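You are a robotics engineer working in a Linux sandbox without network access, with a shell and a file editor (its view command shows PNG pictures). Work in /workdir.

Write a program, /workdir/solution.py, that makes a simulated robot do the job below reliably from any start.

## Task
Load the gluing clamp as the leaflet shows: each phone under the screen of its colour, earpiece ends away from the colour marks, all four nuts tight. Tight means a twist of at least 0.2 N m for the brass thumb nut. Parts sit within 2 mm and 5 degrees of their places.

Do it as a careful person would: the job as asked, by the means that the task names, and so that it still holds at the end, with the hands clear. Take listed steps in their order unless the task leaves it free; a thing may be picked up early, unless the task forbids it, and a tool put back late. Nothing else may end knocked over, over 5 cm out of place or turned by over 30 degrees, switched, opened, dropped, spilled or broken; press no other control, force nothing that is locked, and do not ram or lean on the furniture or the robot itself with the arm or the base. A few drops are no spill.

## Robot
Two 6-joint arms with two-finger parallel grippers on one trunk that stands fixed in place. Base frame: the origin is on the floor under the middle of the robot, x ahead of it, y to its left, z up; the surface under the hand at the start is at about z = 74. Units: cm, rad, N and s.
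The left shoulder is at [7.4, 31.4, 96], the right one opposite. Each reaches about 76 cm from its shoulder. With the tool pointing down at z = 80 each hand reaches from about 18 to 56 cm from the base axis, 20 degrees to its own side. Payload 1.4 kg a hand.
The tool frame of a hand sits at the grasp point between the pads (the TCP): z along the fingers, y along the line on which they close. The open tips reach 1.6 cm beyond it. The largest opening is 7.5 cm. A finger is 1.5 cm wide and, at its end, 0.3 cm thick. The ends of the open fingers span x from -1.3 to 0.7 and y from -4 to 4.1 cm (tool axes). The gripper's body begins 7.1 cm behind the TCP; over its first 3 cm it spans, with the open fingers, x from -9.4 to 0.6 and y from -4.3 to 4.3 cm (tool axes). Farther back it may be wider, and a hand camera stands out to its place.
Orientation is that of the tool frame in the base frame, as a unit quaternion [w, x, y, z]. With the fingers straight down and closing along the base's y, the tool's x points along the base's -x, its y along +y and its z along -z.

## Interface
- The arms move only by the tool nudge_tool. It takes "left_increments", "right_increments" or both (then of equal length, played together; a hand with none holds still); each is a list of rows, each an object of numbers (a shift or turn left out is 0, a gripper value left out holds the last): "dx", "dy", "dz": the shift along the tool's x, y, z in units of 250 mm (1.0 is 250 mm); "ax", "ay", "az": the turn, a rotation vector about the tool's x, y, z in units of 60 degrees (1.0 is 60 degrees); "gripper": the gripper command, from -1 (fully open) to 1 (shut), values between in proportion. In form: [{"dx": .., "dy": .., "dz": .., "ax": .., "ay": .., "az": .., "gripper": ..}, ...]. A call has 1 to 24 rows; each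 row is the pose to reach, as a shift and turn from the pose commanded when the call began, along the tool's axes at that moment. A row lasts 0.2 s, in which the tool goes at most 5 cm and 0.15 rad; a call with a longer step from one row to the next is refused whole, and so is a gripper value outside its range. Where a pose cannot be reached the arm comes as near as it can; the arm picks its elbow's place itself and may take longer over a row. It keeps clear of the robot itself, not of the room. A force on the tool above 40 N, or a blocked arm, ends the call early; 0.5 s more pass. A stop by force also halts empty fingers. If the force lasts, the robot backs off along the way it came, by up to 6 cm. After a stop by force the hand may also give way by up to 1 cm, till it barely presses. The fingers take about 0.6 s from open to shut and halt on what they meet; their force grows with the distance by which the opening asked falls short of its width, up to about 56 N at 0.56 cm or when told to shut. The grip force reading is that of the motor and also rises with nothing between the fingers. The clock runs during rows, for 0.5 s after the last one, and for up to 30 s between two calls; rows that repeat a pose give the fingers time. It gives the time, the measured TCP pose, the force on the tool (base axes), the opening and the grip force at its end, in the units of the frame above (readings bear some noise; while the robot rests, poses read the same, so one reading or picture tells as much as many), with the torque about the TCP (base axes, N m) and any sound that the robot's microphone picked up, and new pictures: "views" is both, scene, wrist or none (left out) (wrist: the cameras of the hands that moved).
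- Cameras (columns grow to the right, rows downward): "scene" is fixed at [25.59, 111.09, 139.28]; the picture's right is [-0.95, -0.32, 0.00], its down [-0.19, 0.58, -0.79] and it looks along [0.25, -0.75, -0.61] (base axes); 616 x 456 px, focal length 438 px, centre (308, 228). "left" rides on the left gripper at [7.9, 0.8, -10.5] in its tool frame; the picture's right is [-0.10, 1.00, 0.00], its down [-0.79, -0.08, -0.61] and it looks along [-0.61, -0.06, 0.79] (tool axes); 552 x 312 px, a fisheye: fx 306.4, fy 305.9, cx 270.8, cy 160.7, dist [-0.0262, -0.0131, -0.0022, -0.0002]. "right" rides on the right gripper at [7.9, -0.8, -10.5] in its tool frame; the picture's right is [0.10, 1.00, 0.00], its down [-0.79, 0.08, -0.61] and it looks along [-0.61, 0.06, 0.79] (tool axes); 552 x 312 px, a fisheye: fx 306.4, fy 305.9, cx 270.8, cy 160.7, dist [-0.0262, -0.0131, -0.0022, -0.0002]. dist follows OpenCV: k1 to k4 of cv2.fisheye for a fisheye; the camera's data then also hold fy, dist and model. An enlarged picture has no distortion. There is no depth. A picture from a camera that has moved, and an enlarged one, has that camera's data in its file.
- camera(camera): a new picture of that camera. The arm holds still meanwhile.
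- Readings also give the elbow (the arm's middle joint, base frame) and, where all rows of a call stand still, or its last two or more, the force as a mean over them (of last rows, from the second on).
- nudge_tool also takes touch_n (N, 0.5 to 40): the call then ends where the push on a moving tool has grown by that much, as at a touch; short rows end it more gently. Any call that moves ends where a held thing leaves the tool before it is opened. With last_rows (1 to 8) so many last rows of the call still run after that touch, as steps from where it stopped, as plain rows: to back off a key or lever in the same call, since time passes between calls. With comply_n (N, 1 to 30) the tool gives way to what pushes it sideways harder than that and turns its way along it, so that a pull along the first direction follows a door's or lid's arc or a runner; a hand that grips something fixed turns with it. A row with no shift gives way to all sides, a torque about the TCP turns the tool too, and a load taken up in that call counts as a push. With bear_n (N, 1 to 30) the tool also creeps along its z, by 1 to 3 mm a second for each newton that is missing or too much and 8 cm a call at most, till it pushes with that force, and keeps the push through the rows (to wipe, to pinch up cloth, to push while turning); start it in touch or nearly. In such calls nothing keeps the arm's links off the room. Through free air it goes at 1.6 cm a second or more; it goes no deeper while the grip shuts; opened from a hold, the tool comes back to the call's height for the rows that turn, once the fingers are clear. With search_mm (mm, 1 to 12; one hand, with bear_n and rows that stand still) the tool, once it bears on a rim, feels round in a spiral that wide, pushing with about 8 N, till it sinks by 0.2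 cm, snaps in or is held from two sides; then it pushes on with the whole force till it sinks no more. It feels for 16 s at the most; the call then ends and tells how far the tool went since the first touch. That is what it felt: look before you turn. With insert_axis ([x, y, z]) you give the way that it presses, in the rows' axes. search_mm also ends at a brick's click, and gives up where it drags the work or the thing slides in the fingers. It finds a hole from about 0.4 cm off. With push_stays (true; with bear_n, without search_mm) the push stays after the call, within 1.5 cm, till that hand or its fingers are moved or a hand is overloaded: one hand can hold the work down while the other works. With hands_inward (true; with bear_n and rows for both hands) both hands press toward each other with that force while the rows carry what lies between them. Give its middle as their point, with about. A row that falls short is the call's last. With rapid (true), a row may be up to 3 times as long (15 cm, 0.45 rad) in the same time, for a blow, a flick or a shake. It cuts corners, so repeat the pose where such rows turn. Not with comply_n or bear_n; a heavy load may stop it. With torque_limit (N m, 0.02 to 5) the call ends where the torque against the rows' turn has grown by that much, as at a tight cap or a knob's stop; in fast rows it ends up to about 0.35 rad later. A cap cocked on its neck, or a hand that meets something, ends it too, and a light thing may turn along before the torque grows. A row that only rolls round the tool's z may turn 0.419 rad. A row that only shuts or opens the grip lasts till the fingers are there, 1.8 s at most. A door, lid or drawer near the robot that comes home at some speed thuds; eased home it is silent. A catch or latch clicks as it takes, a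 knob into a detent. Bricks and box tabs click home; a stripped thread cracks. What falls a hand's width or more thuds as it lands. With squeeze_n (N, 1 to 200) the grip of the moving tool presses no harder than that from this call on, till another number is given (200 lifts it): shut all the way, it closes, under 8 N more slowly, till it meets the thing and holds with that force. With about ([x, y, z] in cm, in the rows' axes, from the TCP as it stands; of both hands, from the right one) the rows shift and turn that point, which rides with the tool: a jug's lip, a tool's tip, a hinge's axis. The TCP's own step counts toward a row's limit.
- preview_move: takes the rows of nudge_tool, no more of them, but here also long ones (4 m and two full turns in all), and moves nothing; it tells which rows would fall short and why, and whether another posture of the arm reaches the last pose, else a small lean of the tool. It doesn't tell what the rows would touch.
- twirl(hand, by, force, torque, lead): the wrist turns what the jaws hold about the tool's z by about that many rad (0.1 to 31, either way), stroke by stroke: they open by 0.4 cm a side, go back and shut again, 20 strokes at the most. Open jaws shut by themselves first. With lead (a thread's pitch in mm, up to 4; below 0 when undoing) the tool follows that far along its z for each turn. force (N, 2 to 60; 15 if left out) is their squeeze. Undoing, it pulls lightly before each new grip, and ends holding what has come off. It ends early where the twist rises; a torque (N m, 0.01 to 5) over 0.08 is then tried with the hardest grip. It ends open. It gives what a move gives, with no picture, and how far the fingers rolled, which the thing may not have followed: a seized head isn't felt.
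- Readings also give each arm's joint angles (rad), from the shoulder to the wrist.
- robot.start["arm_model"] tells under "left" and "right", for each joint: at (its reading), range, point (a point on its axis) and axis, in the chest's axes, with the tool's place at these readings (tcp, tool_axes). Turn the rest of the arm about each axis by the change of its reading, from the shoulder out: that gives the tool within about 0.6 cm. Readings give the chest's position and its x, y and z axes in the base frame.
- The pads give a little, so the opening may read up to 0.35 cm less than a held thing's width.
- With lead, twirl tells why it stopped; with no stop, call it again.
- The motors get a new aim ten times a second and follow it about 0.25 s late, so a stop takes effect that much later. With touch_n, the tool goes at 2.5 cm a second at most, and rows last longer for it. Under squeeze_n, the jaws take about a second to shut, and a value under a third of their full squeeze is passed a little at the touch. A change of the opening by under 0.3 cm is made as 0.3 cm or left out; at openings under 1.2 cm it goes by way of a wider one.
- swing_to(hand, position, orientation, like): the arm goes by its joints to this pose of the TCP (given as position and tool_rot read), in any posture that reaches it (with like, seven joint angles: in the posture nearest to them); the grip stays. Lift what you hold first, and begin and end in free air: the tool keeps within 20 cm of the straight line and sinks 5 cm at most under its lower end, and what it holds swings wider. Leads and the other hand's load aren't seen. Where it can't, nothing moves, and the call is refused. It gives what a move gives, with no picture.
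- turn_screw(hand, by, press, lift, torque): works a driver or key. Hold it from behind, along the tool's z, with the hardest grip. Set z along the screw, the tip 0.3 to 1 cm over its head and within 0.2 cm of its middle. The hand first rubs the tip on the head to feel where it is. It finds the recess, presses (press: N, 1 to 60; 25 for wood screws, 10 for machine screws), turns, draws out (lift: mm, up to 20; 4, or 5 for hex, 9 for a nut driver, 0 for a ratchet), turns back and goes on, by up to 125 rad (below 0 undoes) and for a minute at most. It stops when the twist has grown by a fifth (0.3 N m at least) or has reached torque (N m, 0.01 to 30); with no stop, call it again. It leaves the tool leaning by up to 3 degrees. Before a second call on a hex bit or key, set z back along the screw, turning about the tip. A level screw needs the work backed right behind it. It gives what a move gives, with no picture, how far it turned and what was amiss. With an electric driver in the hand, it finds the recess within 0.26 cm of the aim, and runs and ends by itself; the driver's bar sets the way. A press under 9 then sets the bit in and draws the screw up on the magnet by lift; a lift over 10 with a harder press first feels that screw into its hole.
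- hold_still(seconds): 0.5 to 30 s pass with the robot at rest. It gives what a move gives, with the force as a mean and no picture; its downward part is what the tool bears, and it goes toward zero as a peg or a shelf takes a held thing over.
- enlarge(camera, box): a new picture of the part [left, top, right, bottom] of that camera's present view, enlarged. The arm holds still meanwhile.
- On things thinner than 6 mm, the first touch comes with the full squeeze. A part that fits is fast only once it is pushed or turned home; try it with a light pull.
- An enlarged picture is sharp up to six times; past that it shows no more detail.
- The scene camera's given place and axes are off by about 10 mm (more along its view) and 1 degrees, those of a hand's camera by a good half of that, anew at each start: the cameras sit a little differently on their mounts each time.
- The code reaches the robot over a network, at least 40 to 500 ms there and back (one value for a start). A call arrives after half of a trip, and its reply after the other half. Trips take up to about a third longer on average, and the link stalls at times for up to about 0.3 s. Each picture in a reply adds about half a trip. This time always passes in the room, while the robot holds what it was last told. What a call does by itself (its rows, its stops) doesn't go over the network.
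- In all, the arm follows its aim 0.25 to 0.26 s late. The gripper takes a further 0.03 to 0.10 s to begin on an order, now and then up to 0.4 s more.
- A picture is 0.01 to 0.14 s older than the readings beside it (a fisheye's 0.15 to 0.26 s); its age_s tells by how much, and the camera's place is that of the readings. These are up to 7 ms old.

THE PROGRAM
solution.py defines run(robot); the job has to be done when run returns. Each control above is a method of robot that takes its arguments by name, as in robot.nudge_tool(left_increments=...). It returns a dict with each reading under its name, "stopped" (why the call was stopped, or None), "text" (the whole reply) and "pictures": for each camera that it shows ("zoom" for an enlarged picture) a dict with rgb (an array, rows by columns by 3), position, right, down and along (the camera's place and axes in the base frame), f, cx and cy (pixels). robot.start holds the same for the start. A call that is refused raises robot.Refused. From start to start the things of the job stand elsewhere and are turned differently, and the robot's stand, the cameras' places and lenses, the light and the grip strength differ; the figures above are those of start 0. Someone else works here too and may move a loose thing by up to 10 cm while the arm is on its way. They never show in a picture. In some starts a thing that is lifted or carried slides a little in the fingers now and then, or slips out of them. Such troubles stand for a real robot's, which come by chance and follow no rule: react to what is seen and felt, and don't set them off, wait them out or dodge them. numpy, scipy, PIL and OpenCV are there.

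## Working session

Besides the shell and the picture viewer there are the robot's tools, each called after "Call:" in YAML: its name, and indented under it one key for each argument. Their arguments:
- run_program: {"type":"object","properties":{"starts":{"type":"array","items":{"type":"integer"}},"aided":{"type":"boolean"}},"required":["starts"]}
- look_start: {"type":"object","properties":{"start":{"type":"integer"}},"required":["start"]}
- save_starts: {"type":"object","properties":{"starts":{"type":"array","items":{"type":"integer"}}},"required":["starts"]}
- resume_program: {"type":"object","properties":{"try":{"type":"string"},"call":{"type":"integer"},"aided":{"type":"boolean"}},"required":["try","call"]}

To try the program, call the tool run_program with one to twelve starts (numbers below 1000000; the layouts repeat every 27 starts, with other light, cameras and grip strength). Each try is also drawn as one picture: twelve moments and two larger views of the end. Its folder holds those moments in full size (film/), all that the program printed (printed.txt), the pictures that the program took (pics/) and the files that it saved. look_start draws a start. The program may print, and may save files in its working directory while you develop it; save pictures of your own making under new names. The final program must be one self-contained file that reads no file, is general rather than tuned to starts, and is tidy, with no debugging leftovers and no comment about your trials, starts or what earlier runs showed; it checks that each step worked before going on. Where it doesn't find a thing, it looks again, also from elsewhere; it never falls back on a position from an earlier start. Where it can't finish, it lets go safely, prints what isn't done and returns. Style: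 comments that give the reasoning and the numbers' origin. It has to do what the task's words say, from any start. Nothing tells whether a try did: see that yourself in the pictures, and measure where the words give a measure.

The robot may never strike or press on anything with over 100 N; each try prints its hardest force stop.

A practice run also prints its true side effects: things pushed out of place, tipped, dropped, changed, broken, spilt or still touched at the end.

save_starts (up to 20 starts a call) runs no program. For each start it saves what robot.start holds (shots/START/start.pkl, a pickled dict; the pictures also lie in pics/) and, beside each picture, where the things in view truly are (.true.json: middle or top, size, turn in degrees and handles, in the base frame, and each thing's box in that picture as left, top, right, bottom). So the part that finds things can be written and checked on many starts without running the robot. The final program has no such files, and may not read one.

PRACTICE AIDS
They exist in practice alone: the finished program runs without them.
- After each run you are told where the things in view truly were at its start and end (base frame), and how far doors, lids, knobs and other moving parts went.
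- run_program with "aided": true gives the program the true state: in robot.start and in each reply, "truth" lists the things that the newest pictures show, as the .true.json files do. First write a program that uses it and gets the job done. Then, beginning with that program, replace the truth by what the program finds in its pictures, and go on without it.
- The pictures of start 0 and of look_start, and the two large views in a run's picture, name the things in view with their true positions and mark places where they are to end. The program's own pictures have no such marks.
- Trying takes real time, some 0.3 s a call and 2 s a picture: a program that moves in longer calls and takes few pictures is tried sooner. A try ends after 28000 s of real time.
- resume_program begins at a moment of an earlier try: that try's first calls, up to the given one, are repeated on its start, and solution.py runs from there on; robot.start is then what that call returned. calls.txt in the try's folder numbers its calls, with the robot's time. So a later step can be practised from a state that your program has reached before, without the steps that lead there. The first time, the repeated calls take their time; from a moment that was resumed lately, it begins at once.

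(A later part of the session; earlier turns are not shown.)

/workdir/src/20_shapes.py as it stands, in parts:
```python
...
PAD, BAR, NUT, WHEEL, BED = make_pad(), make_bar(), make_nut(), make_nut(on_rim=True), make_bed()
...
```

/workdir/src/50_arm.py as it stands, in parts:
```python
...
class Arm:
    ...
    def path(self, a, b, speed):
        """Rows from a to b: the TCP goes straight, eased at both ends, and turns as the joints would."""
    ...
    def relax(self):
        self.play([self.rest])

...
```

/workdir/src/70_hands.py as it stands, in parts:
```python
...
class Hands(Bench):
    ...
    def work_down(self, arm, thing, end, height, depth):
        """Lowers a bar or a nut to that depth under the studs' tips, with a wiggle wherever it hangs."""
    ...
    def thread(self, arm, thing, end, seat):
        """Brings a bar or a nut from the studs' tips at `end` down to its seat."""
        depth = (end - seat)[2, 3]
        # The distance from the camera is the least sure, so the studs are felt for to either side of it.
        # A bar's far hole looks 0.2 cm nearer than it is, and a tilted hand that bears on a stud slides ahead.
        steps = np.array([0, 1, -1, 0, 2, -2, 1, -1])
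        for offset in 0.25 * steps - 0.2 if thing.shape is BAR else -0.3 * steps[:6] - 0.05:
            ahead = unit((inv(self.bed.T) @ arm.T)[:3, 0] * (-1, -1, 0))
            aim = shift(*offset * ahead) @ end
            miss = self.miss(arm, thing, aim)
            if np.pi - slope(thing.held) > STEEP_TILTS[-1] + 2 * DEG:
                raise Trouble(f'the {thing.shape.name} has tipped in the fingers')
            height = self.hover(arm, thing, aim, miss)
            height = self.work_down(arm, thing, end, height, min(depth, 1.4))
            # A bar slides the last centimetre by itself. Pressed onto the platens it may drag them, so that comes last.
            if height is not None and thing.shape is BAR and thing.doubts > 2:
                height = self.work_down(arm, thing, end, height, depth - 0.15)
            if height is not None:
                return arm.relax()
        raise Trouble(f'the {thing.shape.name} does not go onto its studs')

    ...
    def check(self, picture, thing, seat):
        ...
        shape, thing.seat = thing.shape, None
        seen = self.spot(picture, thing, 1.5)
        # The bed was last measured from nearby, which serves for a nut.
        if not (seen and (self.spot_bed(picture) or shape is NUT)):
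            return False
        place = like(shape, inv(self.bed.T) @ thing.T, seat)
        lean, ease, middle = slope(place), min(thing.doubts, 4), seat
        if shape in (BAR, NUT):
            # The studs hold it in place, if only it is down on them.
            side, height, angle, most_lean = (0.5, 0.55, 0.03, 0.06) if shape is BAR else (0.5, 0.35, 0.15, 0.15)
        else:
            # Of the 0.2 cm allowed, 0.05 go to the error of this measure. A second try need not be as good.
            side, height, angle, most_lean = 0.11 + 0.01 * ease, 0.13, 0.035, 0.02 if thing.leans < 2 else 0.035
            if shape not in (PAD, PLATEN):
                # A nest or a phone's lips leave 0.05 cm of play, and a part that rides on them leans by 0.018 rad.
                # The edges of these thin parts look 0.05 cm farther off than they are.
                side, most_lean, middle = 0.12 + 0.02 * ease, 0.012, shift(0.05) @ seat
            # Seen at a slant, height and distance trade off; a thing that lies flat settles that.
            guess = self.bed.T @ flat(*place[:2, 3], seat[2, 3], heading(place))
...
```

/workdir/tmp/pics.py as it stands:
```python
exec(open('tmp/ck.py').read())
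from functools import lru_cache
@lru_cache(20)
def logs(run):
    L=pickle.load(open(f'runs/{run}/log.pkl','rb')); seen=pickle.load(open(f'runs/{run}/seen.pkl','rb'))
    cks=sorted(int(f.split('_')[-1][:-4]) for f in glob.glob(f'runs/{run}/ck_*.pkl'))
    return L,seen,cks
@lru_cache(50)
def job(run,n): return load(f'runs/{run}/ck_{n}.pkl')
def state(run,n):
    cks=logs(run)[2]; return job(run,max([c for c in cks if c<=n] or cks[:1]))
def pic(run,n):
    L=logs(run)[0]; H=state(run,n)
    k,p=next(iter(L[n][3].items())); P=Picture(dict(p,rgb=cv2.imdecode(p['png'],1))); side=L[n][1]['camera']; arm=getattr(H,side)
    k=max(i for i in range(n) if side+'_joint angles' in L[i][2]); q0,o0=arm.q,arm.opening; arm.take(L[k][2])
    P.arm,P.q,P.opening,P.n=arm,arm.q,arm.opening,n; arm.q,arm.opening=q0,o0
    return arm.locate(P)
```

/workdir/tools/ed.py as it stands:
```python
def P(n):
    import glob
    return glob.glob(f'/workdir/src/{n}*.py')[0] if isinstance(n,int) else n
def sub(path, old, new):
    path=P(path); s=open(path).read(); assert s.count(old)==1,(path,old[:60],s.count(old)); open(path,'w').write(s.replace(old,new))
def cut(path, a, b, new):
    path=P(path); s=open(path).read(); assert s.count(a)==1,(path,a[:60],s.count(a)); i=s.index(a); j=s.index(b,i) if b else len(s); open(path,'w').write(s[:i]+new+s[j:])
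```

View /workdir/tmp/a.png

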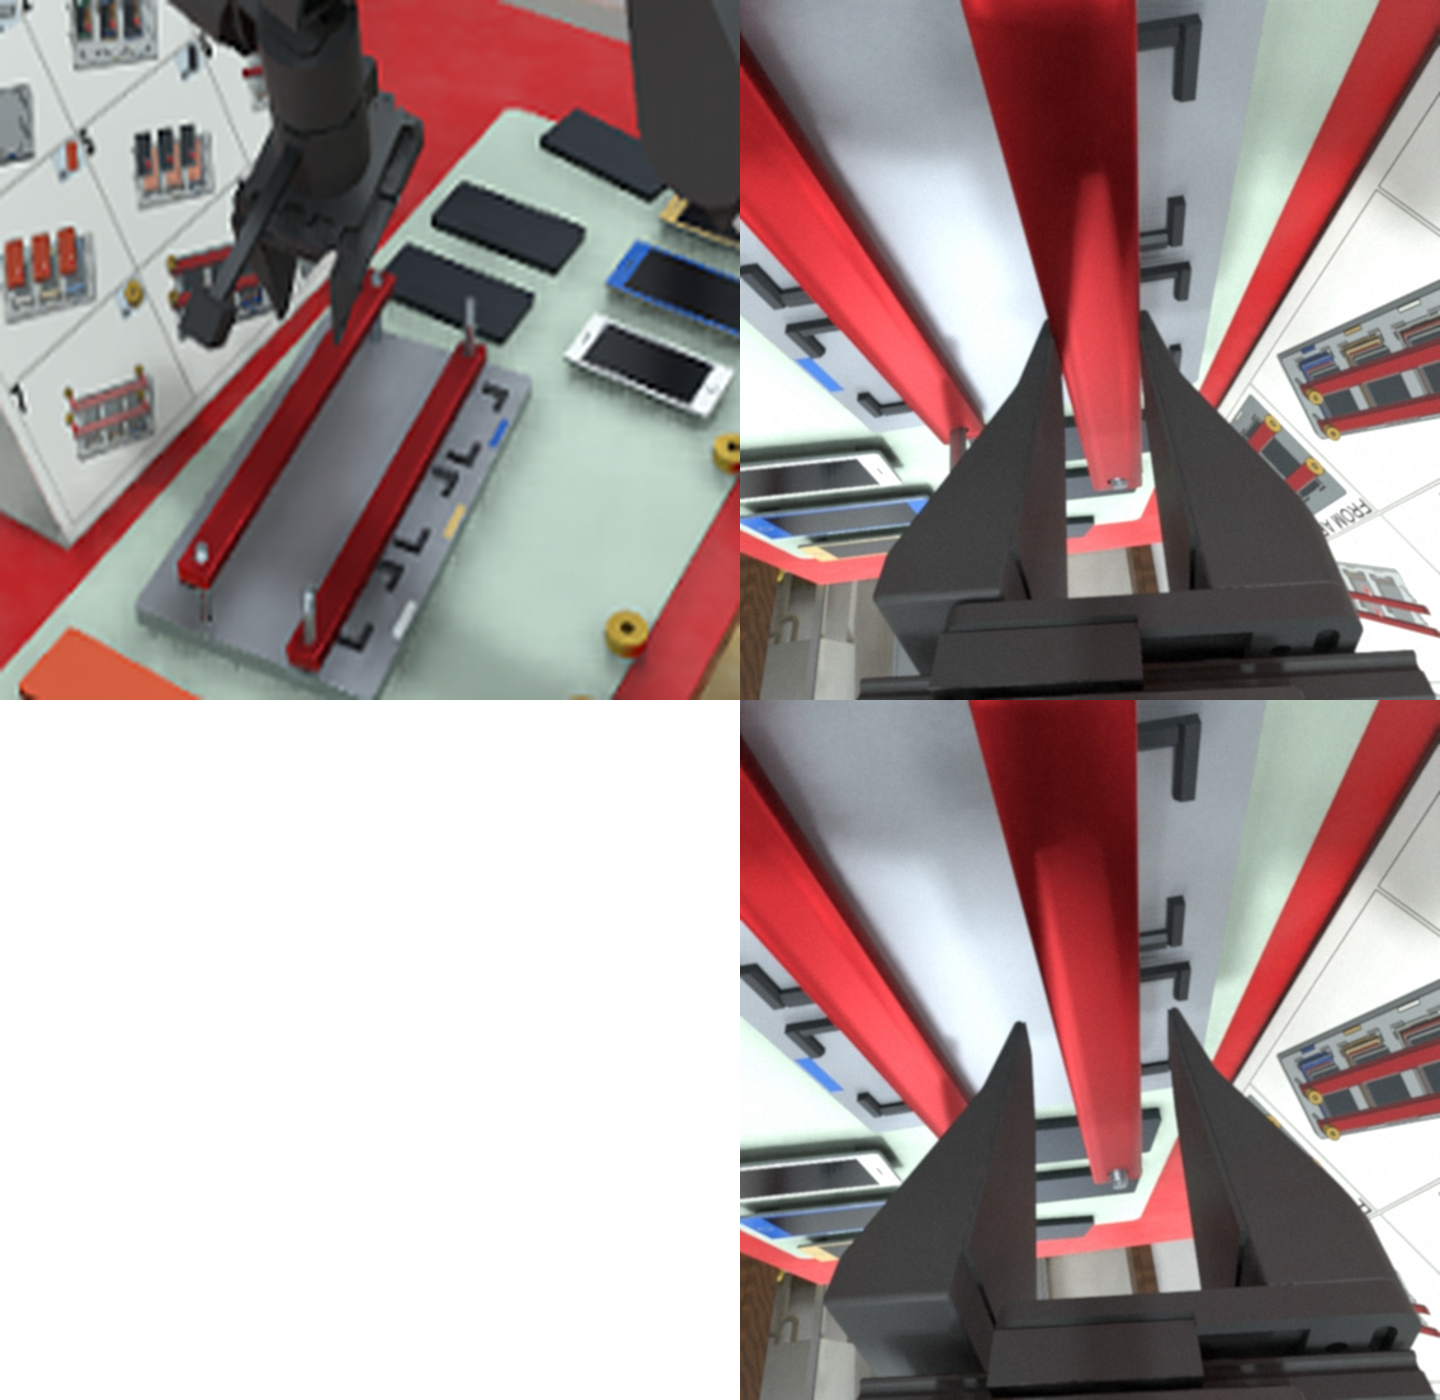

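```bash
cd /workdir && cat > tmp/e37.py <<'EOF'
import sys; sys.path.insert(0,'tools')
from ed import *
cut(70, "            # A bar slides the last centimetre by itself.", "            if height is not None:\n                return arm.relax()", '''            if height is not None and thing.shape is BAR and height > 0.3 + drop - depth:
                height = self.work_down(arm, thing, end, height, depth - drop)
''')
sub(70, '''        depth = (end - seat)[2, 3]
''', '''        # A bar that bears on the platens may drag them, so it is let go just over them, unless it has stuck before.
        depth, drop = (end - seat)[2, 3], 0.55 if thing.doubts < 2 else 0.15
''')
sub(70, '''            # The studs hold it in place, if only it is down on them.
            side, height, angle, most_lean = (0.5, 0.55, 0.03, 0.06) if shape is BAR else (0.5, 0.35, 0.15, 0.15)
''', '''            # The studs hold it in place, if only it is down on them. A bar must leave them 0.8 cm for a nut.
            side, height, angle, most_lean = (0.5, 0.7, 0.03, 0.06) if shape is BAR else (0.5, 0.35, 0.15, 0.15)
''')
EOF
python3 tmp/e37.py && awk 'length>120 && !/# dev/' src/*.py; sed -n '/def thread/,/def put/p' src/70_hands.py; grep -h "CHECK bar" runs/03[01]_*/notes.txt | cut -c1-90 | awk '{print $NF, $(NF-1), $(NF-2), $(NF-3)}' | head -50 | paste - - - -; timeout 200 python3 tmp/smoke2.py 031_start45 60 2>&1 | grep -v "DRAW\|STROKE" | tail -8; tools/build.sh final; cp -r src src_bak_034
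```

```text
    def thread(self, arm, thing, end, seat):
        """Brings a bar or a nut from the studs' tips at `end` down to its seat."""
        # A bar that bears on the platens may drag them, so it is let go just over them, unless it has stuck before.
        depth, drop = (end - seat)[2, 3], 0.55 if thing.doubts < 2 else 0.15
        # The distance from the camera is the least sure, so the studs are felt for to either side of it.
        # A bar's far hole looks 0.2 cm nearer than it is, and a tilted hand that bears on a stud slides ahead.
        steps = np.array([0, 1, -1, 0, 2, -2, 1, -1])
        for offset in 0.25 * steps - 0.2 if thing.shape is BAR else -0.3 * steps[:6] - 0.05:
            ahead = unit((inv(self.bed.T) @ arm.T)[:3, 0] * (-1, -1, 0))
            aim = shift(*offset * ahead) @ end
            miss = self.miss(arm, thing, aim)
            if np.pi - slope(thing.held) > STEEP_TILTS[-1] + 2 * DEG:
                raise Trouble(f'the {thing.shape.name} has tipped in the fingers')
            height = self.hover(arm, thing, aim, miss)
            height = self.work_down(arm, thing, end, height, min(depth, 1.4))
            if height is not None and thing.shape is BAR and height > 0.3 + drop - depth:
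                height = self.work_down(arm, thing, end, height, depth - drop)
            if height is not None:
                return arm.relax()
        raise Trouble(f'the {thing.shape.name} does not go onto its studs')

    def put(self, arm, thing, end, seat):
-0.08] 0.32 0.50 0.19	-0.02] 0.05 0.63 0.16	-0.05] -0.03 0.50 0.15	-0.01] -0.23 0.15 0.05
-0.05] 0.13 0.01 0.04	0.08] -0.15 0.49 0.13	-0.26] 0.13 0.65 0.17	0.41] 0.08 -0.19 0.17
-0.19] 0.23 0.14 0.15	0.12] -0.01 0.39 0.09	0.09] 0.08 0.20 0.07	-0.06] -0.09 -0.13 0.09
-0.06] -0.27 -0.05 0.05	0.24] 0.01 -0.23 0.18	-0.04] -0.24 -0.01 0.06	-0.13] 0.02 0.71 0.19
-0.27] -0.04 0.37 0.13	0.14] -0.03 0.89 0.21	-0.04] -0.18 0.45 0.14	0.10] 0.12 0.32 0.09
-0.01] -0.22 0.26 0.08	0.05] 0.41 0.66 0.28	0.39] -0.31 -0.26 0.11	0.01] 0.11 0.50 0.13
0.12] 0.28 0.41 0.10	0.06] 0.11 0.30 0.11	0.08] 0.09 0.36 0.12	0.03] -0.06 0.64 -0.02
-0.11] -0.45 -0.13 0.04	0.30] 0.01 -0.40 0.17	-0.03] -0.21 0.82 0.21	-0.09] -0.05 0.91 0.16
-0.09] -0.43 0.55 0.11	0.15] 0.19 -0.20 0.16	0.14] -0.06 0.62 0.19	-0.05] 0.22 0.81 0.19
0.00] 0.08 0.32 0.10	0.16] 0.16 0.49 0.12	-0.06] 0.17 0.34 0.12	-0.08] -0.07 0.74 0.03
-0.06] 0.05 0.30 0.11	0.12] -0.18 0.11 -0.05	-0.21] -0.09 0.55 0.14	0.15] 0.22 -0.25 0.14
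-0.30] -0.00 0.33 0.08			
CHECK nut [-0.00  0.00  0.00  0.00  0.00 -0.00]
PLAN nut [35.36 26.44 75.66] to [  3.60 -13.30   5.70] hold
CHECK nut [ 0.00  0.00  0.00  0.00  0.00 -0.00]
PLAN nut [35.84 22.17 75.70] to [-3.60 13.30  5.70] hold
CHECK nut [-0.00 -0.00  0.00  0.00  0.00 -0.00]
PLAN nut [34.02 44.09 75.32] to [ -3.60 -13.30   5.70] hold
CHECK nut [ 0.00 -0.00  0.00  0.00  0.00  0.00]
done 19.349858283996582
2460 solution.py
```

Call:
run_program:
  starts: [212,213,214,215,216,217,218,219,220,221]

```text
start 212: the program ran to its end; ended at 3633 s after 1831 calls; force stops 0; side effects: none; picture: runs/034_start212/film.png
truly, at the start (base frame, cm): gluing clamp bed middle [56.7, 10.0, 77.6], turned -90.0 degrees; open white phone middle [36.2, 48.3, 74.8], turned 15.0 degrees; white replacement screen middle [42.1, -11.0, 75.4], turned -90.0 degrees; orange foam pad middle [59.0, 52.9, 74.8], turned -107.0 degrees; black platen middle [58.3, -11.0, 74.8], turned -90.0 degrees; open gold phone middle [38.3, 34.9, 74.8], turned 76.0 degrees; gold replacement screen middle [42.1, -29.0, 75.4], turned -90.0 degrees; orange foam pad middle [58.3, 40.0, 74.8], turned -90.0 degrees; black platen middle [56.3, -23.4, 74.8], turned -27.0 degrees; open blue phone middle [47.0, 52.6, 74.8], turned 177.0 degrees; blue replacement screen middle [42.1, -20.0, 75.4], turned -90.0 degrees; orange foam pad middle [58.3, 31.0, 74.8], turned -90.0 degrees; black platen middle [58.7, -38.8, 74.6], turned 59.0 degrees; red clamp bar middle [44.5, 10.0, 74.9], turned -90.0 degrees; red clamp bar middle [39.9, 10.0, 74.9], turned -90.0 degrees; brass thumb nut middle [35.2, 20.5, 75.1], turned -90.0 degrees
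truly, at the end (base frame, cm): gluing clamp bed middle [54.7, 10.5, 77.6], turned -83.0 degrees; open white phone middle [53.7, 18.8, 76.2], turned -83.0 degrees; white replacement screen middle [53.7, 18.8, 76.6], turned -83.0 degrees; orange foam pad middle [55.9, 2.2, 77.1], turned -82.0 degrees; black platen middle [53.7, 18.8, 77.9], turned -83.0 degrees; open gold phone middle [54.7, 10.5, 76.2], turned -83.0 degrees; gold replacement screen middle [54.8, 10.4, 76.6], turned -83.0 degrees; orange foam pad middle [53.8, 18.7, 77.1], turned -83.0 degrees; black platen middle [54.7, 10.5, 77.9], turned -83.0 degrees; open blue phone middle [55.8, 2.1, 76.2], turned -83.0 degrees; blue replacement screen middle [55.9, 2.1, 76.6], turned -83.0 degrees; orange foam pad middle [54.8, 10.4, 77.1], turned -83.0 degrees; black platen middle [55.8, 2.2, 77.9], turned 98.0 degrees; red clamp bar middle [51.2, 10.1, 78.8], turned -83.0 degrees; red clamp bar middle [58.3, 11.0, 78.8], turned -83.0 degrees; brass thumb nut middle [56.6, 24.1, 80.0], turned -137.0 degrees
Trying again: the pad was not where it had been seen
The clamp is loaded and all four nuts are tight.

start 213: the program ran to its end; ended at 3293 s after 1991 calls; force stops 0; side effects: none; picture: runs/034_start213/film.png
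truly, at the start (base frame, cm): gluing clamp bed middle [51.7, 15.0, 77.6], turned -90.0 degrees; open white phone middle [37.1, 45.0, 74.8], turned -90.0 degrees; white replacement screen middle [37.1, -6.0, 75.4], turned -90.0 degrees; orange foam pad middle [50.6, 60.9, 74.7], turned 173.0 degrees; black platen middle [53.3, -6.0, 74.8], turned -90.0 degrees; open gold phone middle [31.1, 36.8, 74.8], turned 96.0 degrees; gold replacement screen middle [37.1, -24.0, 75.4], turned -90.0 degrees; orange foam pad middle [53.4, 49.3, 74.8], turned 72.0 degrees; black platen middle [57.1, -14.9, 74.8], turned 91.0 degrees; open blue phone middle [35.9, 58.7, 74.8], turned 0.0 degrees; blue replacement screen middle [37.1, -15.0, 75.4], turned -90.0 degrees; orange foam pad middle [53.3, 36.0, 74.8], turned -90.0 degrees; black platen middle [51.6, -25.2, 74.8], turned 94.0 degrees; red clamp bar middle [39.5, 15.0, 74.9], turned -90.0 degrees; red clamp bar middle [34.9, 15.0, 74.9], turned -90.0 degrees; brass thumb nut middle [27.6, 46.5, 75.0], turned -74.0 degrees
truly, at the end (base frame, cm): gluing clamp bed middle [51.7, 14.9, 77.6], turned -90.0 degrees; open white phone middle [51.6, 23.3, 76.2], turned -90.0 degrees; white replacement screen middle [51.6, 23.3, 76.6], turned -90.0 degrees; orange foam pad middle [51.7, 6.5, 77.1], turned 90.0 degrees; black platen middle [51.6, 23.4, 77.9], turned -90.0 degrees; open gold phone middle [51.7, 15.0, 76.2], turned -90.0 degrees; gold replacement screen middle [51.7, 15.0, 76.6], turned -90.0 degrees; orange foam pad middle [51.6, 15.0, 77.1], turned 90.0 degrees; black platen middle [51.7, 14.9, 77.9], turned 90.0 degrees; open blue phone middle [51.7, 6.5, 76.2], turned -90.0 degrees; blue replacement screen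 middle [51.7, 6.5, 76.6], turned -90.0 degrees; orange foam pad middle [51.6, 23.4, 77.1], turned -90.0 degrees; black platen middle [51.7, 6.5, 77.9], turned 90.0 degrees; red clamp bar middle [48.1, 14.9, 78.8], turned -90.0 degrees; red clamp bar middle [55.2, 15.0, 78.8], turned -90.0 degrees; brass thumb nut middle [48.1, 28.2, 80.1], turned -49.0 degrees
Trying again: the left arm stopped: stopped in row 14 (left hand): the held thing left the tool; the commanded pose is now the measured one
Trying again: the blue phone does not land in its place
Trying again: the left arm stopped: stopped in row 6 (left hand): the held thing left the tool; the commanded pose is now the measured one
Trying again: the left arm stopped: stopped in row 14 (left hand): the held thing left the tool; the commanded pose is now the measured one
Trying again: the left arm stopped: stopped in row 2 (left hand): the held thing left the tool; the commanded pose is now the measured one
Trying again: the nut was not where it had been seen
Trying again: the left arm stopped: ["row 2 (row 2: the arm would meet the robot's body; short by 0.4 cm and 0.0 rad)"]
Trying again: the nut was not where it had been seen
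The clamp is loaded and all four nuts are tight.

start 214: the program ran to its end; ended at 5281 s after 3124 calls; force stops 0; side effects: none; picture: runs/034_start214/film.png
truly, at the start (base frame, cm): gluing clamp bed middle [56.7, 10.0, 77.6], turned -90.0 degrees; open white phone middle [42.1, 40.0, 74.8], turned -90.0 degrees; white replacement screen middle [42.1, -11.0, 75.4], turned -90.0 degrees; orange foam pad middle [54.5, 54.2, 74.8], turned 0.0 degrees; black platen middle [58.3, -11.0, 74.8], turned -90.0 degrees; open gold phone middle [42.1, 31.0, 74.8], turned -90.0 degrees; gold replacement screen middle [42.1, -29.0, 75.4], turned -90.0 degrees; orange foam pad middle [58.3, 40.0, 74.8], turned -90.0 degrees; black platen middle [60.9, -22.4, 74.8], turned -91.0 degrees; open blue phone middle [44.2, 53.6, 74.8], turned -38.0 degrees; blue replacement screen middle [42.1, -20.0, 75.4], turned -90.0 degrees; orange foam pad middle [58.3, 31.0, 74.8], turned -90.0 degrees; black platen middle [52.3, -34.0, 74.8], turned 156.0 degrees; red clamp bar middle [44.5, 10.0, 74.9], turned -90.0 degrees; red clamp bar middle [39.9, 10.0, 74.9], turned -90.0 degrees; brass thumb nut middle [32.3, 40.7, 74.9], turned -102.0 degrees
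truly, at the end (base frame, cm): gluing clamp bed middle [56.5, 10.2, 77.6], turned -88.0 degrees; open white phone middle [56.1, 18.6, 76.2], turned -88.0 degrees; orange foam pad middle [57.7, 1.7, 77.1], turned -91.0 degrees; black platen middle [56.1, 18.6, 77.9], turned -89.0 degrees; open gold phone middle [56.5, 10.2, 76.2], turned -88.0 degrees; gold replacement screen middle [56.5, 10.2, 76.6], turned -88.0 degrees; orange foam pad middle [56.9, 10.0, 77.1], turned -92.0 degrees; black platen middle [56.4, 10.1, 77.9], turned -88.0 degrees; open blue phone middle [56.8, 1.8, 76.2], turned -88.0 degrees; blue replacement screen middle [56.8, 1.8, 76.6], turned -87.0 degrees; orange foam pad middle [56.1, 18.5, 77.1], turned -89.0 degrees; black platen middle [56.6, 2.3, 77.9], turned 92.0 degrees; red clamp bar middle [52.9, 10.1, 78.8], turned -88.0 degrees; red clamp bar middle [60.0, 10.4, 78.8], turned -88.0 degrees; brass thumb nut middle [52.4, 23.4, 80.0], turned 141.0 degrees; brass thumb nut middle [59.6, 23.6, 80.0], turned -123.0 degrees
Trying again: the right arm stopped: stopped in row 4 (right hand): the held thing left the tool; the commanded pose is now the measured one
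Trying again: the platen does not land in its place
Trying again: the fingers did not get down beside the pad
Trying again: the fingers miss a nut
Trying again: the fingers miss a nut
Trying again: the fingers miss a nut
The clamp is loaded and all four nuts are tight.

start 215: the program ran to its end; ended at 3568 s after 1902 calls; force stops 0; side effects: none; picture: runs/034_start215/film.png
truly, at the start (base frame, cm): gluing clamp bed middle [61.7, 20.0, 77.6], turned -90.0 degrees; open white phone middle [49.4, 50.5, 74.8], turned -105.0 degrees; white replacement screen middle [47.1, -1.0, 75.4], turned -90.0 degrees; orange foam pad middle [64.5, 65.3, 74.8], turned 88.0 degrees; black platen middle [57.5, -1.1, 74.8], turned 75.0 degrees; open gold phone middle [47.1, 41.0, 74.8], turned -90.0 degrees; gold replacement screen middle [47.1, -19.0, 75.4], turned -90.0 degrees; orange foam pad middle [66.8, 53.1, 74.8], turned -34.0 degrees; black platen middle [70.7, -8.3, 74.8], turned -178.0 degrees; open blue phone middle [44.3, 62.2, 74.8], turned 71.0 degrees; blue replacement screen middle [47.1, -10.0, 75.4], turned -90.0 degrees; orange foam pad middle [63.3, 41.0, 74.8], turned -90.0 degrees; black platen middle [55.3, -27.2, 74.6], turned 92.0 degrees; red clamp bar middle [49.5, 20.0, 74.9], turned -90.0 degrees; red clamp bar middle [44.9, 20.0, 74.9], turned -90.0 degrees; brass thumb nut middle [40.2, 23.3, 75.1], turned -178.0 degrees
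truly, at the end (base frame, cm): gluing clamp bed middle [58.3, 20.8, 77.6], turned -84.0 degrees; open white phone middle [57.5, 29.1, 76.2], turned -84.0 degrees; white replacement screen middle [57.5, 29.2, 76.6], turned -84.0 degrees; orange foam pad middle [59.2, 12.5, 77.1], turned 96.0 degrees; black platen middle [57.5, 29.1, 77.9], turned 96.0 degrees; open gold phone middle [58.3, 20.7, 76.2], turned -84.0 degrees; gold replacement screen middle [58.3, 20.8, 76.6], turned -84.0 degrees; orange foam pad middle [58.3, 20.8, 77.1], turned -84.0 degrees; black platen middle [59.2, 12.4, 77.9], turned 96.0 degrees; open blue phone middle [59.2, 12.4, 76.2], turned -84.0 degrees; blue replacement screen middle [59.2, 12.4, 76.6], turned -84.0 degrees; orange foam pad middle [57.6, 29.1, 77.1], turned -84.0 degrees; black platen middle [58.3, 20.7, 77.9], turned 96.0 degrees; red clamp bar middle [54.8, 20.5, 78.8], turned -84.0 degrees; red clamp bar middle [61.9, 21.2, 78.8], turned -84.0 degrees; brass thumb nut middle [63.2, 7.9, 80.0], turned -14.0 degrees
Trying again: the left arm stopped: stopped in row 7 (left hand): the held thing left the tool; the commanded pose is now the measured one
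The clamp is loaded and all four nuts are tight.

start 216: the program ran to its end; ended at 3484 s after 1821 calls; force stops 0; side effects: none; picture: runs/034_start216/film.png
truly, at the start (base frame, cm): gluing clamp bed middle [51.7, 30.0, 77.6], turned -90.0 degrees; open white phone middle [35.2, 60.7, 74.8], turned 94.0 degrees; white replacement screen middle [37.1, 9.0, 75.4], turned -90.0 degrees; orange foam pad middle [53.3, 69.0, 74.8], turned -90.0 degrees; black platen middle [53.3, 9.0, 74.8], turned -90.0 degrees; open gold phone middle [37.1, 51.0, 74.8], turned -90.0 degrees; gold replacement screen middle [37.1, -9.0, 75.4], turned -90.0 degrees; orange foam pad middle [49.4, 59.3, 74.8], turned -102.0 degrees; black platen middle [59.9, -4.4, 74.8], turned 83.0 degrees; open blue phone middle [35.8, 73.0, 74.8], turned -110.0 degrees; blue replacement screen middle [37.1, 0.0, 75.4], turned -90.0 degrees; orange foam pad middle [53.3, 51.0, 74.8], turned -90.0 degrees; black platen middle [54.3, -18.8, 74.6], turned 160.0 degrees; red clamp bar middle [39.5, 30.0, 74.9], turned -90.0 degrees; red clamp bar middle [34.9, 30.0, 74.9], turned -90.0 degrees; brass thumb nut middle [28.2, 40.0, 75.1], turned -109.0 degrees
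truly, at the end (base frame, cm): gluing clamp bed middle [51.7, 29.9, 77.6], turned -90.0 degrees; open white phone middle [51.7, 38.4, 76.2], turned -90.0 degrees; white replacement screen middle [51.7, 38.4, 76.6], turned -90.0 degrees; orange foam pad middle [51.7, 21.6, 77.1], turned -90.0 degrees; black platen middle [51.8, 38.3, 77.9], turned -90.0 degrees; open gold phone middle [51.7, 29.9, 76.2], turned -90.0 degrees; gold replacement screen middle [51.7, 29.9, 76.6], turned -90.0 degrees; orange foam pad middle [51.6, 29.9, 77.1], turned -90.0 degrees; black platen middle [51.7, 30.0, 77.9], turned 90.0 degrees; open blue phone middle [51.7, 21.5, 76.2], turned -90.0 degrees; blue replacement screen middle [51.7, 21.5, 76.6], turned -90.0 degrees; orange foam pad middle [51.7, 38.3, 77.1], turned -90.0 degrees; black platen middle [51.8, 21.6, 77.9], turned -90.0 degrees; red clamp bar middle [48.1, 29.9, 78.8], turned -90.0 degrees; red clamp bar middle [55.3, 30.0, 78.8], turned -90.0 degrees; brass thumb nut middle [55.3, 16.6, 80.0], turned -123.0 degrees
The clamp is loaded and all four nuts are tight.

start 217: the program ran to its end; ended at 2668 s after 1447 calls; force stops 0; side effects: none; picture: runs/034_start217/film.png
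truly, at the start (base frame, cm): gluing clamp bed middle [46.7, 15.0, 77.6], turned -90.0 degrees; open white phone middle [32.1, 45.0, 74.8], turned -90.0 degrees; white replacement screen middle [32.1, -6.0, 75.4], turned -90.0 degrees; orange foam pad middle [48.3, 60.5, 74.8], turned 34.0 degrees; black platen middle [48.3, -6.0, 74.8], turned -90.0 degrees; open gold phone middle [32.1, 36.0, 74.8], turned -90.0 degrees; gold replacement screen middle [32.1, -24.0, 75.4], turned -90.0 degrees; orange foam pad middle [53.1, 49.2, 74.8], turned -81.0 degrees; black platen middle [46.1, -17.8, 74.8], turned 104.0 degrees; open blue phone middle [31.4, 57.3, 74.8], turned 46.0 degrees; blue replacement screen middle [32.1, -15.0, 75.4], turned -90.0 degrees; orange foam pad middle [47.9, 39.7, 74.8], turned -67.0 degrees; black platen middle [49.2, -30.6, 74.8], turned -120.0 degrees; red clamp bar middle [34.5, 15.0, 74.9], turned -90.0 degrees; red clamp bar middle [29.9, 15.0, 74.9], turned -90.0 degrees; brass thumb nut middle [22.2, 21.6, 74.7], turned -7.0 degrees
truly, at the end (base frame, cm): gluing clamp bed middle [46.7, 15.0, 77.6], turned -90.0 degrees; open white phone middle [46.6, 23.4, 76.2], turned -90.0 degrees; orange foam pad middle [46.7, 6.7, 77.1], turned 90.0 degrees; black platen middle [46.7, 23.4, 77.9], turned -90.0 degrees; open gold phone middle [46.7, 15.0, 76.2], turned -90.0 degrees; gold replacement screen middle [46.7, 15.0, 76.6], turned -90.0 degrees; orange foam pad middle [46.7, 15.0, 77.1], turned -90.0 degrees; black platen middle [46.7, 15.0, 77.9], turned 90.0 degrees; open blue phone middle [46.7, 6.6, 76.2], turned -90.0 degrees; blue replacement screen middle [46.7, 6.7, 76.6], turned -90.0 degrees; orange foam pad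 middle [46.6, 23.5, 77.1], turned -90.0 degrees; black platen middle [46.8, 6.6, 77.9], turned -90.0 degrees; red clamp bar middle [43.1, 15.0, 78.8], turned -90.0 degrees; red clamp bar middle [50.3, 15.1, 78.8], turned -90.0 degrees; brass thumb nut middle [50.3, 1.7, 80.0], turned -174.0 degrees; brass thumb nut middle [43.1, 1.7, 80.0], turned -155.0 degrees
The clamp is loaded and all four nuts are tight.

start 218: the program ran to its end; ended at 3918 s after 1914 calls; force stops 0; side effects: none; picture: runs/034_start218/film.png
truly, at the start (base frame, cm): gluing clamp bed middle [56.7, 20.0, 77.6], turned -90.0 degrees; open white phone middle [42.1, 50.0, 74.8], turned -90.0 degrees; white replacement screen middle [42.1, -1.0, 75.4], turned -90.0 degrees; orange foam pad middle [55.1, 64.1, 74.8], turned 28.0 degrees; black platen middle [58.3, -1.0, 74.8], turned -90.0 degrees; open gold phone middle [42.1, 41.0, 74.8], turned -90.0 degrees; gold replacement screen middle [42.1, -19.0, 75.4], turned -90.0 degrees; orange foam pad middle [58.3, 50.0, 74.8], turned -90.0 degrees; black platen middle [58.3, -10.0, 74.8], turned -90.0 degrees; open blue phone middle [42.1, 59.0, 74.8], turned -90.0 degrees; blue replacement screen middle [42.1, -10.0, 75.4], turned -90.0 degrees; orange foam pad middle [58.3, 41.0, 74.8], turned -90.0 degrees; black platen middle [54.9, -27.2, 74.7], turned 11.0 degrees; red clamp bar middle [44.5, 20.0, 74.9], turned -90.0 degrees; red clamp bar middle [39.9, 20.0, 74.9], turned -90.0 degrees; brass thumb nut middle [35.2, 33.0, 75.1], turned -120.0 degrees
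truly, at the end (base frame, cm): gluing clamp bed middle [56.7, 19.9, 77.6], turned -90.0 degrees; open white phone middle [56.6, 28.3, 76.2], turned -90.0 degrees; white replacement screen middle [56.7, 28.3, 76.6], turned -90.0 degrees; orange foam pad middle [57.0, 11.5, 77.1], turned 90.0 degrees; black platen middle [56.6, 28.4, 77.9], turned -90.0 degrees; open gold phone middle [56.7, 20.0, 76.2], turned -90.0 degrees; gold replacement screen middle [56.7, 20.0, 76.6], turned -90.0 degrees; orange foam pad middle [56.8, 20.0, 77.1], turned -90.0 degrees; black platen middle [56.7, 20.0, 77.9], turned -90.0 degrees; open blue phone middle [56.7, 11.5, 76.2], turned -90.0 degrees; blue replacement screen middle [56.7, 11.5, 76.6], turned -90.0 degrees; orange foam pad middle [56.8, 28.3, 77.1], turned -90.0 degrees; black platen middle [56.8, 11.5, 77.9], turned -90.0 degrees; red clamp bar middle [53.1, 20.0, 78.8], turned -90.0 degrees; red clamp bar middle [60.3, 19.9, 78.8], turned -90.0 degrees; brass thumb nut middle [60.3, 33.2, 80.0], turned 80.0 degrees
Trying again: the fingers missed the white screen
Trying again: the nut was not where it had been seen
Trying again: the nut was not where it had been seen
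The clamp is loaded and all four nuts are tight.

start 219: the program ran to its end; ended at 2965 s after 1699 calls; force stops 0; side effects: none; picture: runs/034_start219/film.png
truly, at the start (base frame, cm): gluing clamp bed middle [51.7, 20.0, 77.6], turned -90.0 degrees; open white phone middle [37.1, 50.0, 74.8], turned -90.0 degrees; white replacement screen middle [37.1, -1.0, 75.4], turned -90.0 degrees; orange foam pad middle [53.3, 61.9, 74.8], turned 111.0 degrees; black platen middle [47.5, -11.8, 74.8], turned -158.0 degrees; open gold phone middle [37.1, 41.0, 74.8], turned -90.0 degrees; gold replacement screen middle [37.1, -19.0, 75.4], turned -90.0 degrees; orange foam pad middle [53.3, 50.0, 74.8], turned -90.0 degrees; black platen middle [60.0, -12.2, 74.8], turned -156.0 degrees; open blue phone middle [31.1, 65.5, 74.8], turned -50.0 degrees; blue replacement screen middle [37.1, -10.0, 75.4], turned -90.0 degrees; orange foam pad middle [53.3, 41.0, 74.8], turned -90.0 degrees; black platen middle [53.4, -26.1, 74.7], turned 179.0 degrees; red clamp bar middle [39.5, 20.0, 74.9], turned -90.0 degrees; red clamp bar middle [34.9, 20.0, 74.9], turned -90.0 degrees; brass thumb nut middle [27.0, 28.5, 75.0], turned 84.0 degrees
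truly, at the end (base frame, cm): gluing clamp bed middle [51.7, 20.0, 77.6], turned -90.0 degrees; open white phone middle [51.7, 28.4, 76.2], turned -90.0 degrees; white replacement screen middle [51.7, 28.5, 76.6], turned -90.0 degrees; orange foam pad middle [51.7, 11.7, 77.1], turned 90.0 degrees; black platen middle [51.6, 28.4, 77.9], turned -90.0 degrees; open gold phone middle [51.7, 20.0, 76.2], turned -90.0 degrees; gold replacement screen middle [51.7, 20.0, 76.6], turned -90.0 degrees; orange foam pad middle [51.6, 20.0, 77.1], turned -90.0 degrees; black platen middle [51.6, 11.7, 77.9], turned -90.0 degrees; open blue phone middle [51.6, 11.6, 76.2], turned -90.0 degrees; blue replacement screen middle [51.6, 11.7, 76.6], turned -90.0 degrees; black platen middle [51.6, 20.0, 77.9], turned 90.0 degrees; red clamp bar middle [48.1, 20.0, 78.8], turned -90.0 degrees; red clamp bar middle [55.3, 20.1, 78.8], turned -90.0 degrees; brass thumb nut middle [48.0, 6.7, 80.0], turned 162.0 degrees; brass thumb nut middle [48.1, 33.3, 80.0], turned 53.0 degrees
Trying again: the nut was not where it had been seen
Trying again: the nut does not lie between the fingers as planned
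The clamp is loaded and all four nuts are tight.

start 220: the program ran to its end; ended at 3283 s after 1886 calls; force stops 0; side effects: none; picture: runs/034_start220/film.png
truly, at the start (base frame, cm): gluing clamp bed middle [56.7, 20.0, 77.6], turned -90.0 degrees; open white phone middle [36.6, 48.3, 74.8], turned 90.0 degrees; white replacement screen middle [42.1, -1.0, 75.4], turned -90.0 degrees; orange foam pad middle [58.3, 59.0, 74.8], turned -90.0 degrees; black platen middle [58.3, -1.0, 74.8], turned -90.0 degrees; open gold phone middle [42.1, 41.0, 74.8], turned -90.0 degrees; gold replacement screen middle [42.1, -19.0, 75.4], turned -90.0 degrees; orange foam pad middle [58.3, 50.0, 74.8], turned -90.0 degrees; black platen middle [65.0, -11.1, 74.8], turned -85.0 degrees; open blue phone middle [37.0, 64.2, 74.8], turned 158.0 degrees; blue replacement screen middle [42.1, -10.0, 75.4], turned -90.0 degrees; orange foam pad middle [58.3, 41.0, 74.8], turned -90.0 degrees; black platen middle [51.9, -20.8, 74.8], turned 16.0 degrees; red clamp bar middle [44.5, 20.0, 74.9], turned -90.0 degrees; red clamp bar middle [39.9, 20.0, 74.9], turned -90.0 degrees; brass thumb nut middle [32.0, 31.8, 74.7], turned 42.0 degrees
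truly, at the end (base frame, cm): gluing clamp bed middle [56.6, 19.9, 77.6], turned -90.0 degrees; open white phone middle [56.6, 28.4, 76.2], turned -90.0 degrees; white replacement screen middle [56.7, 28.4, 76.6], turned -90.0 degrees; orange foam pad middle [56.7, 11.6, 77.1], turned -90.0 degrees; black platen middle [56.6, 28.3, 77.9], turned -90.0 degrees; open gold phone middle [56.6, 19.9, 76.2], turned -90.0 degrees; gold replacement screen middle [56.7, 19.9, 76.6], turned -90.0 degrees; orange foam pad middle [56.7, 28.3, 77.1], turned -90.0 degrees; black platen middle [56.7, 20.0, 77.9], turned -90.0 degrees; open blue phone middle [56.7, 11.5, 76.2], turned -90.0 degrees; blue replacement screen middle [56.6, 11.5, 76.6], turned -90.0 degrees; orange foam pad middle [56.7, 19.9, 77.1], turned -90.0 degrees; black platen middle [56.8, 11.5, 77.9], turned -90.0 degrees; red clamp bar middle [53.1, 19.9, 78.8], turned -90.0 degrees; red clamp bar middle [60.2, 20.0, 78.8], turned -90.0 degrees; brass thumb nut middle [53.0, 33.2, 80.0], turned 92.0 degrees
Trying again: the left arm stopped: stopped in row 9 (left hand): the held thing left the tool; the commanded pose is now the measured one
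Trying again: the left arm stopped: stopped in row 6 (left hand): the held thing left the tool; the commanded pose is now the measured one
Trying again: the left arm stopped: stopped in row 6 (left hand): the held thing left the tool; the commanded pose is now the measured one
Trying again: the bed is not made out
Trying again: the nut was not where it had been seen
The clamp is loaded and all four nuts are tight.

start 221: the program ran to its end; ended at 3213 s after 1455 calls; force stops 0; side effects: none; picture: runs/034_start221/film.png
truly, at the start (base frame, cm): gluing clamp bed middle [46.7, 15.0, 77.6], turned -90.0 degrees; open white phone middle [32.1, 45.0, 74.8], turned -90.0 degrees; white replacement screen middle [32.1, -6.0, 75.4], turned -90.0 degrees; orange foam pad middle [48.5, 59.5, 74.8], turned 45.0 degrees; black platen middle [48.3, -6.0, 74.8], turned -90.0 degrees; open gold phone middle [32.1, 36.0, 74.8], turned -90.0 degrees; gold replacement screen middle [32.1, -24.0, 75.4], turned -90.0 degrees; orange foam pad middle [48.3, 45.0, 74.8], turned -90.0 degrees; black platen middle [53.4, -19.2, 74.8], turned 84.0 degrees; open blue phone middle [26.3, 56.9, 74.8], turned 45.0 degrees; blue replacement screen middle [32.1, -15.0, 75.4], turned -90.0 degrees; orange foam pad middle [48.3, 36.0, 74.8], turned -90.0 degrees; black platen middle [48.2, -31.6, 74.7], turned -135.0 degrees; red clamp bar middle [34.5, 15.0, 74.9], turned -90.0 degrees; red clamp bar middle [29.9, 15.0, 74.9], turned -90.0 degrees; brass thumb nut middle [22.5, 35.0, 75.0], turned 142.0 degrees
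truly, at the end (base frame, cm): gluing clamp bed middle [46.6, 15.0, 77.6], turned -90.0 degrees; open white phone middle [46.6, 23.4, 76.2], turned -90.0 degrees; white replacement screen middle [46.6, 23.4, 76.6], turned -90.0 degrees; orange foam pad middle [46.7, 6.6, 77.1], turned 90.0 degrees; black platen middle [46.6, 23.4, 77.9], turned -90.0 degrees; open gold phone middle [46.6, 15.0, 76.2], turned -90.0 degrees; gold replacement screen middle [46.6, 15.0, 76.6], turned -90.0 degrees; orange foam pad middle [46.7, 15.0, 77.1], turned -90.0 degrees; black platen middle [46.7, 15.0, 77.9], turned 90.0 degrees; open blue phone middle [46.6, 6.6, 76.2], turned -90.0 degrees; blue replacement screen middle [46.6, 6.5, 76.6], turned -90.0 degrees; orange foam pad middle [46.6, 23.4, 77.1], turned -90.0 degrees; black platen middle [46.7, 6.6, 77.9], turned -90.0 degrees; red clamp bar middle [43.1, 15.0, 78.8], turned -90.0 degrees; red clamp bar middle [50.2, 15.0, 78.8], turned -90.0 degrees; brass thumb nut middle [43.0, 1.7, 80.0], turned -131.0 degrees
Trying again: the left arm stopped: stopped in row 6 (left hand): the held thing left the tool; the commanded pose is now the measured one
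Trying again: the left arm stopped: ["row 1 (row 1: the arm would meet the robot's body; short by 0.4 cm and 0.017 rad)"]
Trying again: the left arm stopped: ["row 1 (row 1: the arm would meet the robot's body; short by 0.4 cm and 0.0 rad)"]
Trying again: the nut was not where it had been seen
The clamp is loaded and all four nuts are tight.
```

```bash
cd /workdir; cat tmp/fp.py; cat tmp/f1.py; cat tmp/f2.py; diff <(cat src/[0-9]*.py | grep -v '# dev$') solution.py && echo same; ls runs/034_start218; head -5 runs/034_start218/calls.txt
```

```text
"fp.py RUN cols scale idx|a:b : pictures of a final-build run -> tmp/a.png"
import sys,glob,cv2,numpy as np,re
run,cols,sc=sys.argv[1],int(sys.argv[2]),float(sys.argv[3])
F={int(re.search(r'pics/(\d+)_',f)[1]):f for f in glob.glob(f'/workdir/runs/{run}/pics/*.png')}
ims=[]
for a in sys.argv[4:]:
    idx=[i for i in sorted(F) if int(a.split(':')[0])<=i<=int(a.split(':')[-1])]
    for i in idx:
        im=cv2.imread(F[i]); s=sc*(456/max(im.shape[:2]) if 'zoom' in F[i] else 456/552); im=cv2.resize(im,None,fx=s,fy=s,interpolation=cv2.INTER_AREA if s<1 else cv2.INTER_CUBIC)
        cv2.putText(im,str(i),(4,14),0,.5,(0,255,255),1); ims.append(im)
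rows=[]
for r in range(0,len(ims),cols):
    R=ims[r:r+cols]; h=max(i.shape[0] for i in R); rows.append(np.hstack([np.pad(i,((0,h-i.shape[0]),(0,0),(0,0))) for i in R]))
w=max(r.shape[1] for r in rows); cv2.imwrite('/workdir/tmp/a.png',np.vstack([np.pad(r,((0,0),(0,w-r.shape[1]),(0,0))) for r in rows])); print(len(ims))
"f1.py RUN bx by from to : lists the pictures with the camera's place in the bed's frame"
import sys,glob,json,re,numpy as np
run=sys.argv[1]; bx,by=map(float,sys.argv[2:4]); a,b=map(int,sys.argv[4:6])
F={int(re.search(r'pics/(\d+)_',f)[1]):f for f in glob.glob(f'/workdir/runs/{run}/pics/*.json')}
out=[]
for i in sorted(F):
    if a<=i<=b:
        d=json.load(open(F[i])); p=np.array(d['position']); al=np.array(d['along']); g=p+al*(80-p[2])/al[2]
        out.append('%d%s(%.0f,%.0f)'%(i,'z' if 'zoom' in F[i] else 'F',g[0]-bx,g[1]-by))
print(' '.join(out))
"f2.py RUN bx by yaw nbars idx... : platens against the bed's own edges in a final-build run"
exec(open('tmp/pics.py').read())
import re,io,contextlib
run=sys.argv[1]; bx,by,yaw=map(float,sys.argv[2:5]); nb=int(sys.argv[5])
F={int(re.search(r'pics/(\d+)_',f)[1]):f for f in glob.glob(f'/workdir/runs/{run}/pics/*.json')}
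H=state('031_start45',1400); G=H.left.given_mount
def get(i):
    d=json.load(open(F[i])); d['rgb']=cv2.imread(F[i][:-5]+'.png')[...,::-1].copy(); return d
mat=mat_colour([Picture(get(i)) for i in sorted(F) if 'left' in F[i] and 0<i<50])
H.things=[]
for shape,seat in SEATS[:12+nb]:
    t=Thing(shape,None); t.seat=seat; H.things.append(t)
ims=[]
for i in map(int,sys.argv[6:]):
    d=get(i); T=camT(d); zoom='zoom' in F[i]
    if zoom:   # a zoom looks along its own axis: take the hand's pose from the camera's place and the offset of the axes
        pass
    P=Picture(d,T,mat,[(b,T@inv(G)) for b in finger_bodies(4.6 if zoom else 7.5)])
    H.anchor=flat(bx,by,74+BED.top,yaw*DEG); H.move_bed(H.anchor)
    sh=LoadedBed(H.things); best=None
    for pitch in (0,-.04,.04):
      for du,dv in ((0,0),(1,0),(-1,0),(0,1),(0,-1),(1,1),(-1,-1),(1,-1),(-1,1),(0,2),(0,-2)):
        s=P.sight(sh,P.T@turn(x=pitch)@inv(P.T)@H.anchor@shift(du,dv),1.0,(1.5,1.0,.05,.06))
        if best is None or s.share>best.share: best=s
      if best.share>0.72: break
    H.move_bed(best.T); sh.outlined=sh.outlined[:1]
    b=P.sight(sh,best.T,0.2,(0.5,0.3,0.015,0.03)); H.move_bed(b.T); row=[]; items=[(sh,b.T)]
    for t in H.things:
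        if t.shape is PLATEN:
            s=P.sight(PLATEN,t.T,0.3,LEVEL,H.over(t)); g=gap(t.seat,inv(H.bed.T)@s.T)
            row.append('%5.2f %5.2f %4.1f (%.2f %3d)'%(g[0],g[1],g[5]/DEG,s.share,s.count) if s.count>25 else ' '*27); items.append((PLATEN,s.T))
    print(i,'all %.2f bed %.2f %3d sd %.2f |'%(best.share,b.share,b.count,np.sqrt(b.spread[0,0])),' | '.join(row),flush=True)
    ims.append(overlay(P,items,1 if zoom else 1.2))
sheet(ims,3)
same
calls.txt
film
film.png
pics
printed.txt
solution.py
1 0.9 s swing_to
2 5.8 s nudge_tool
3 6.2 s camera
4 9.0 s nudge_tool
5 9.4 s camera
```

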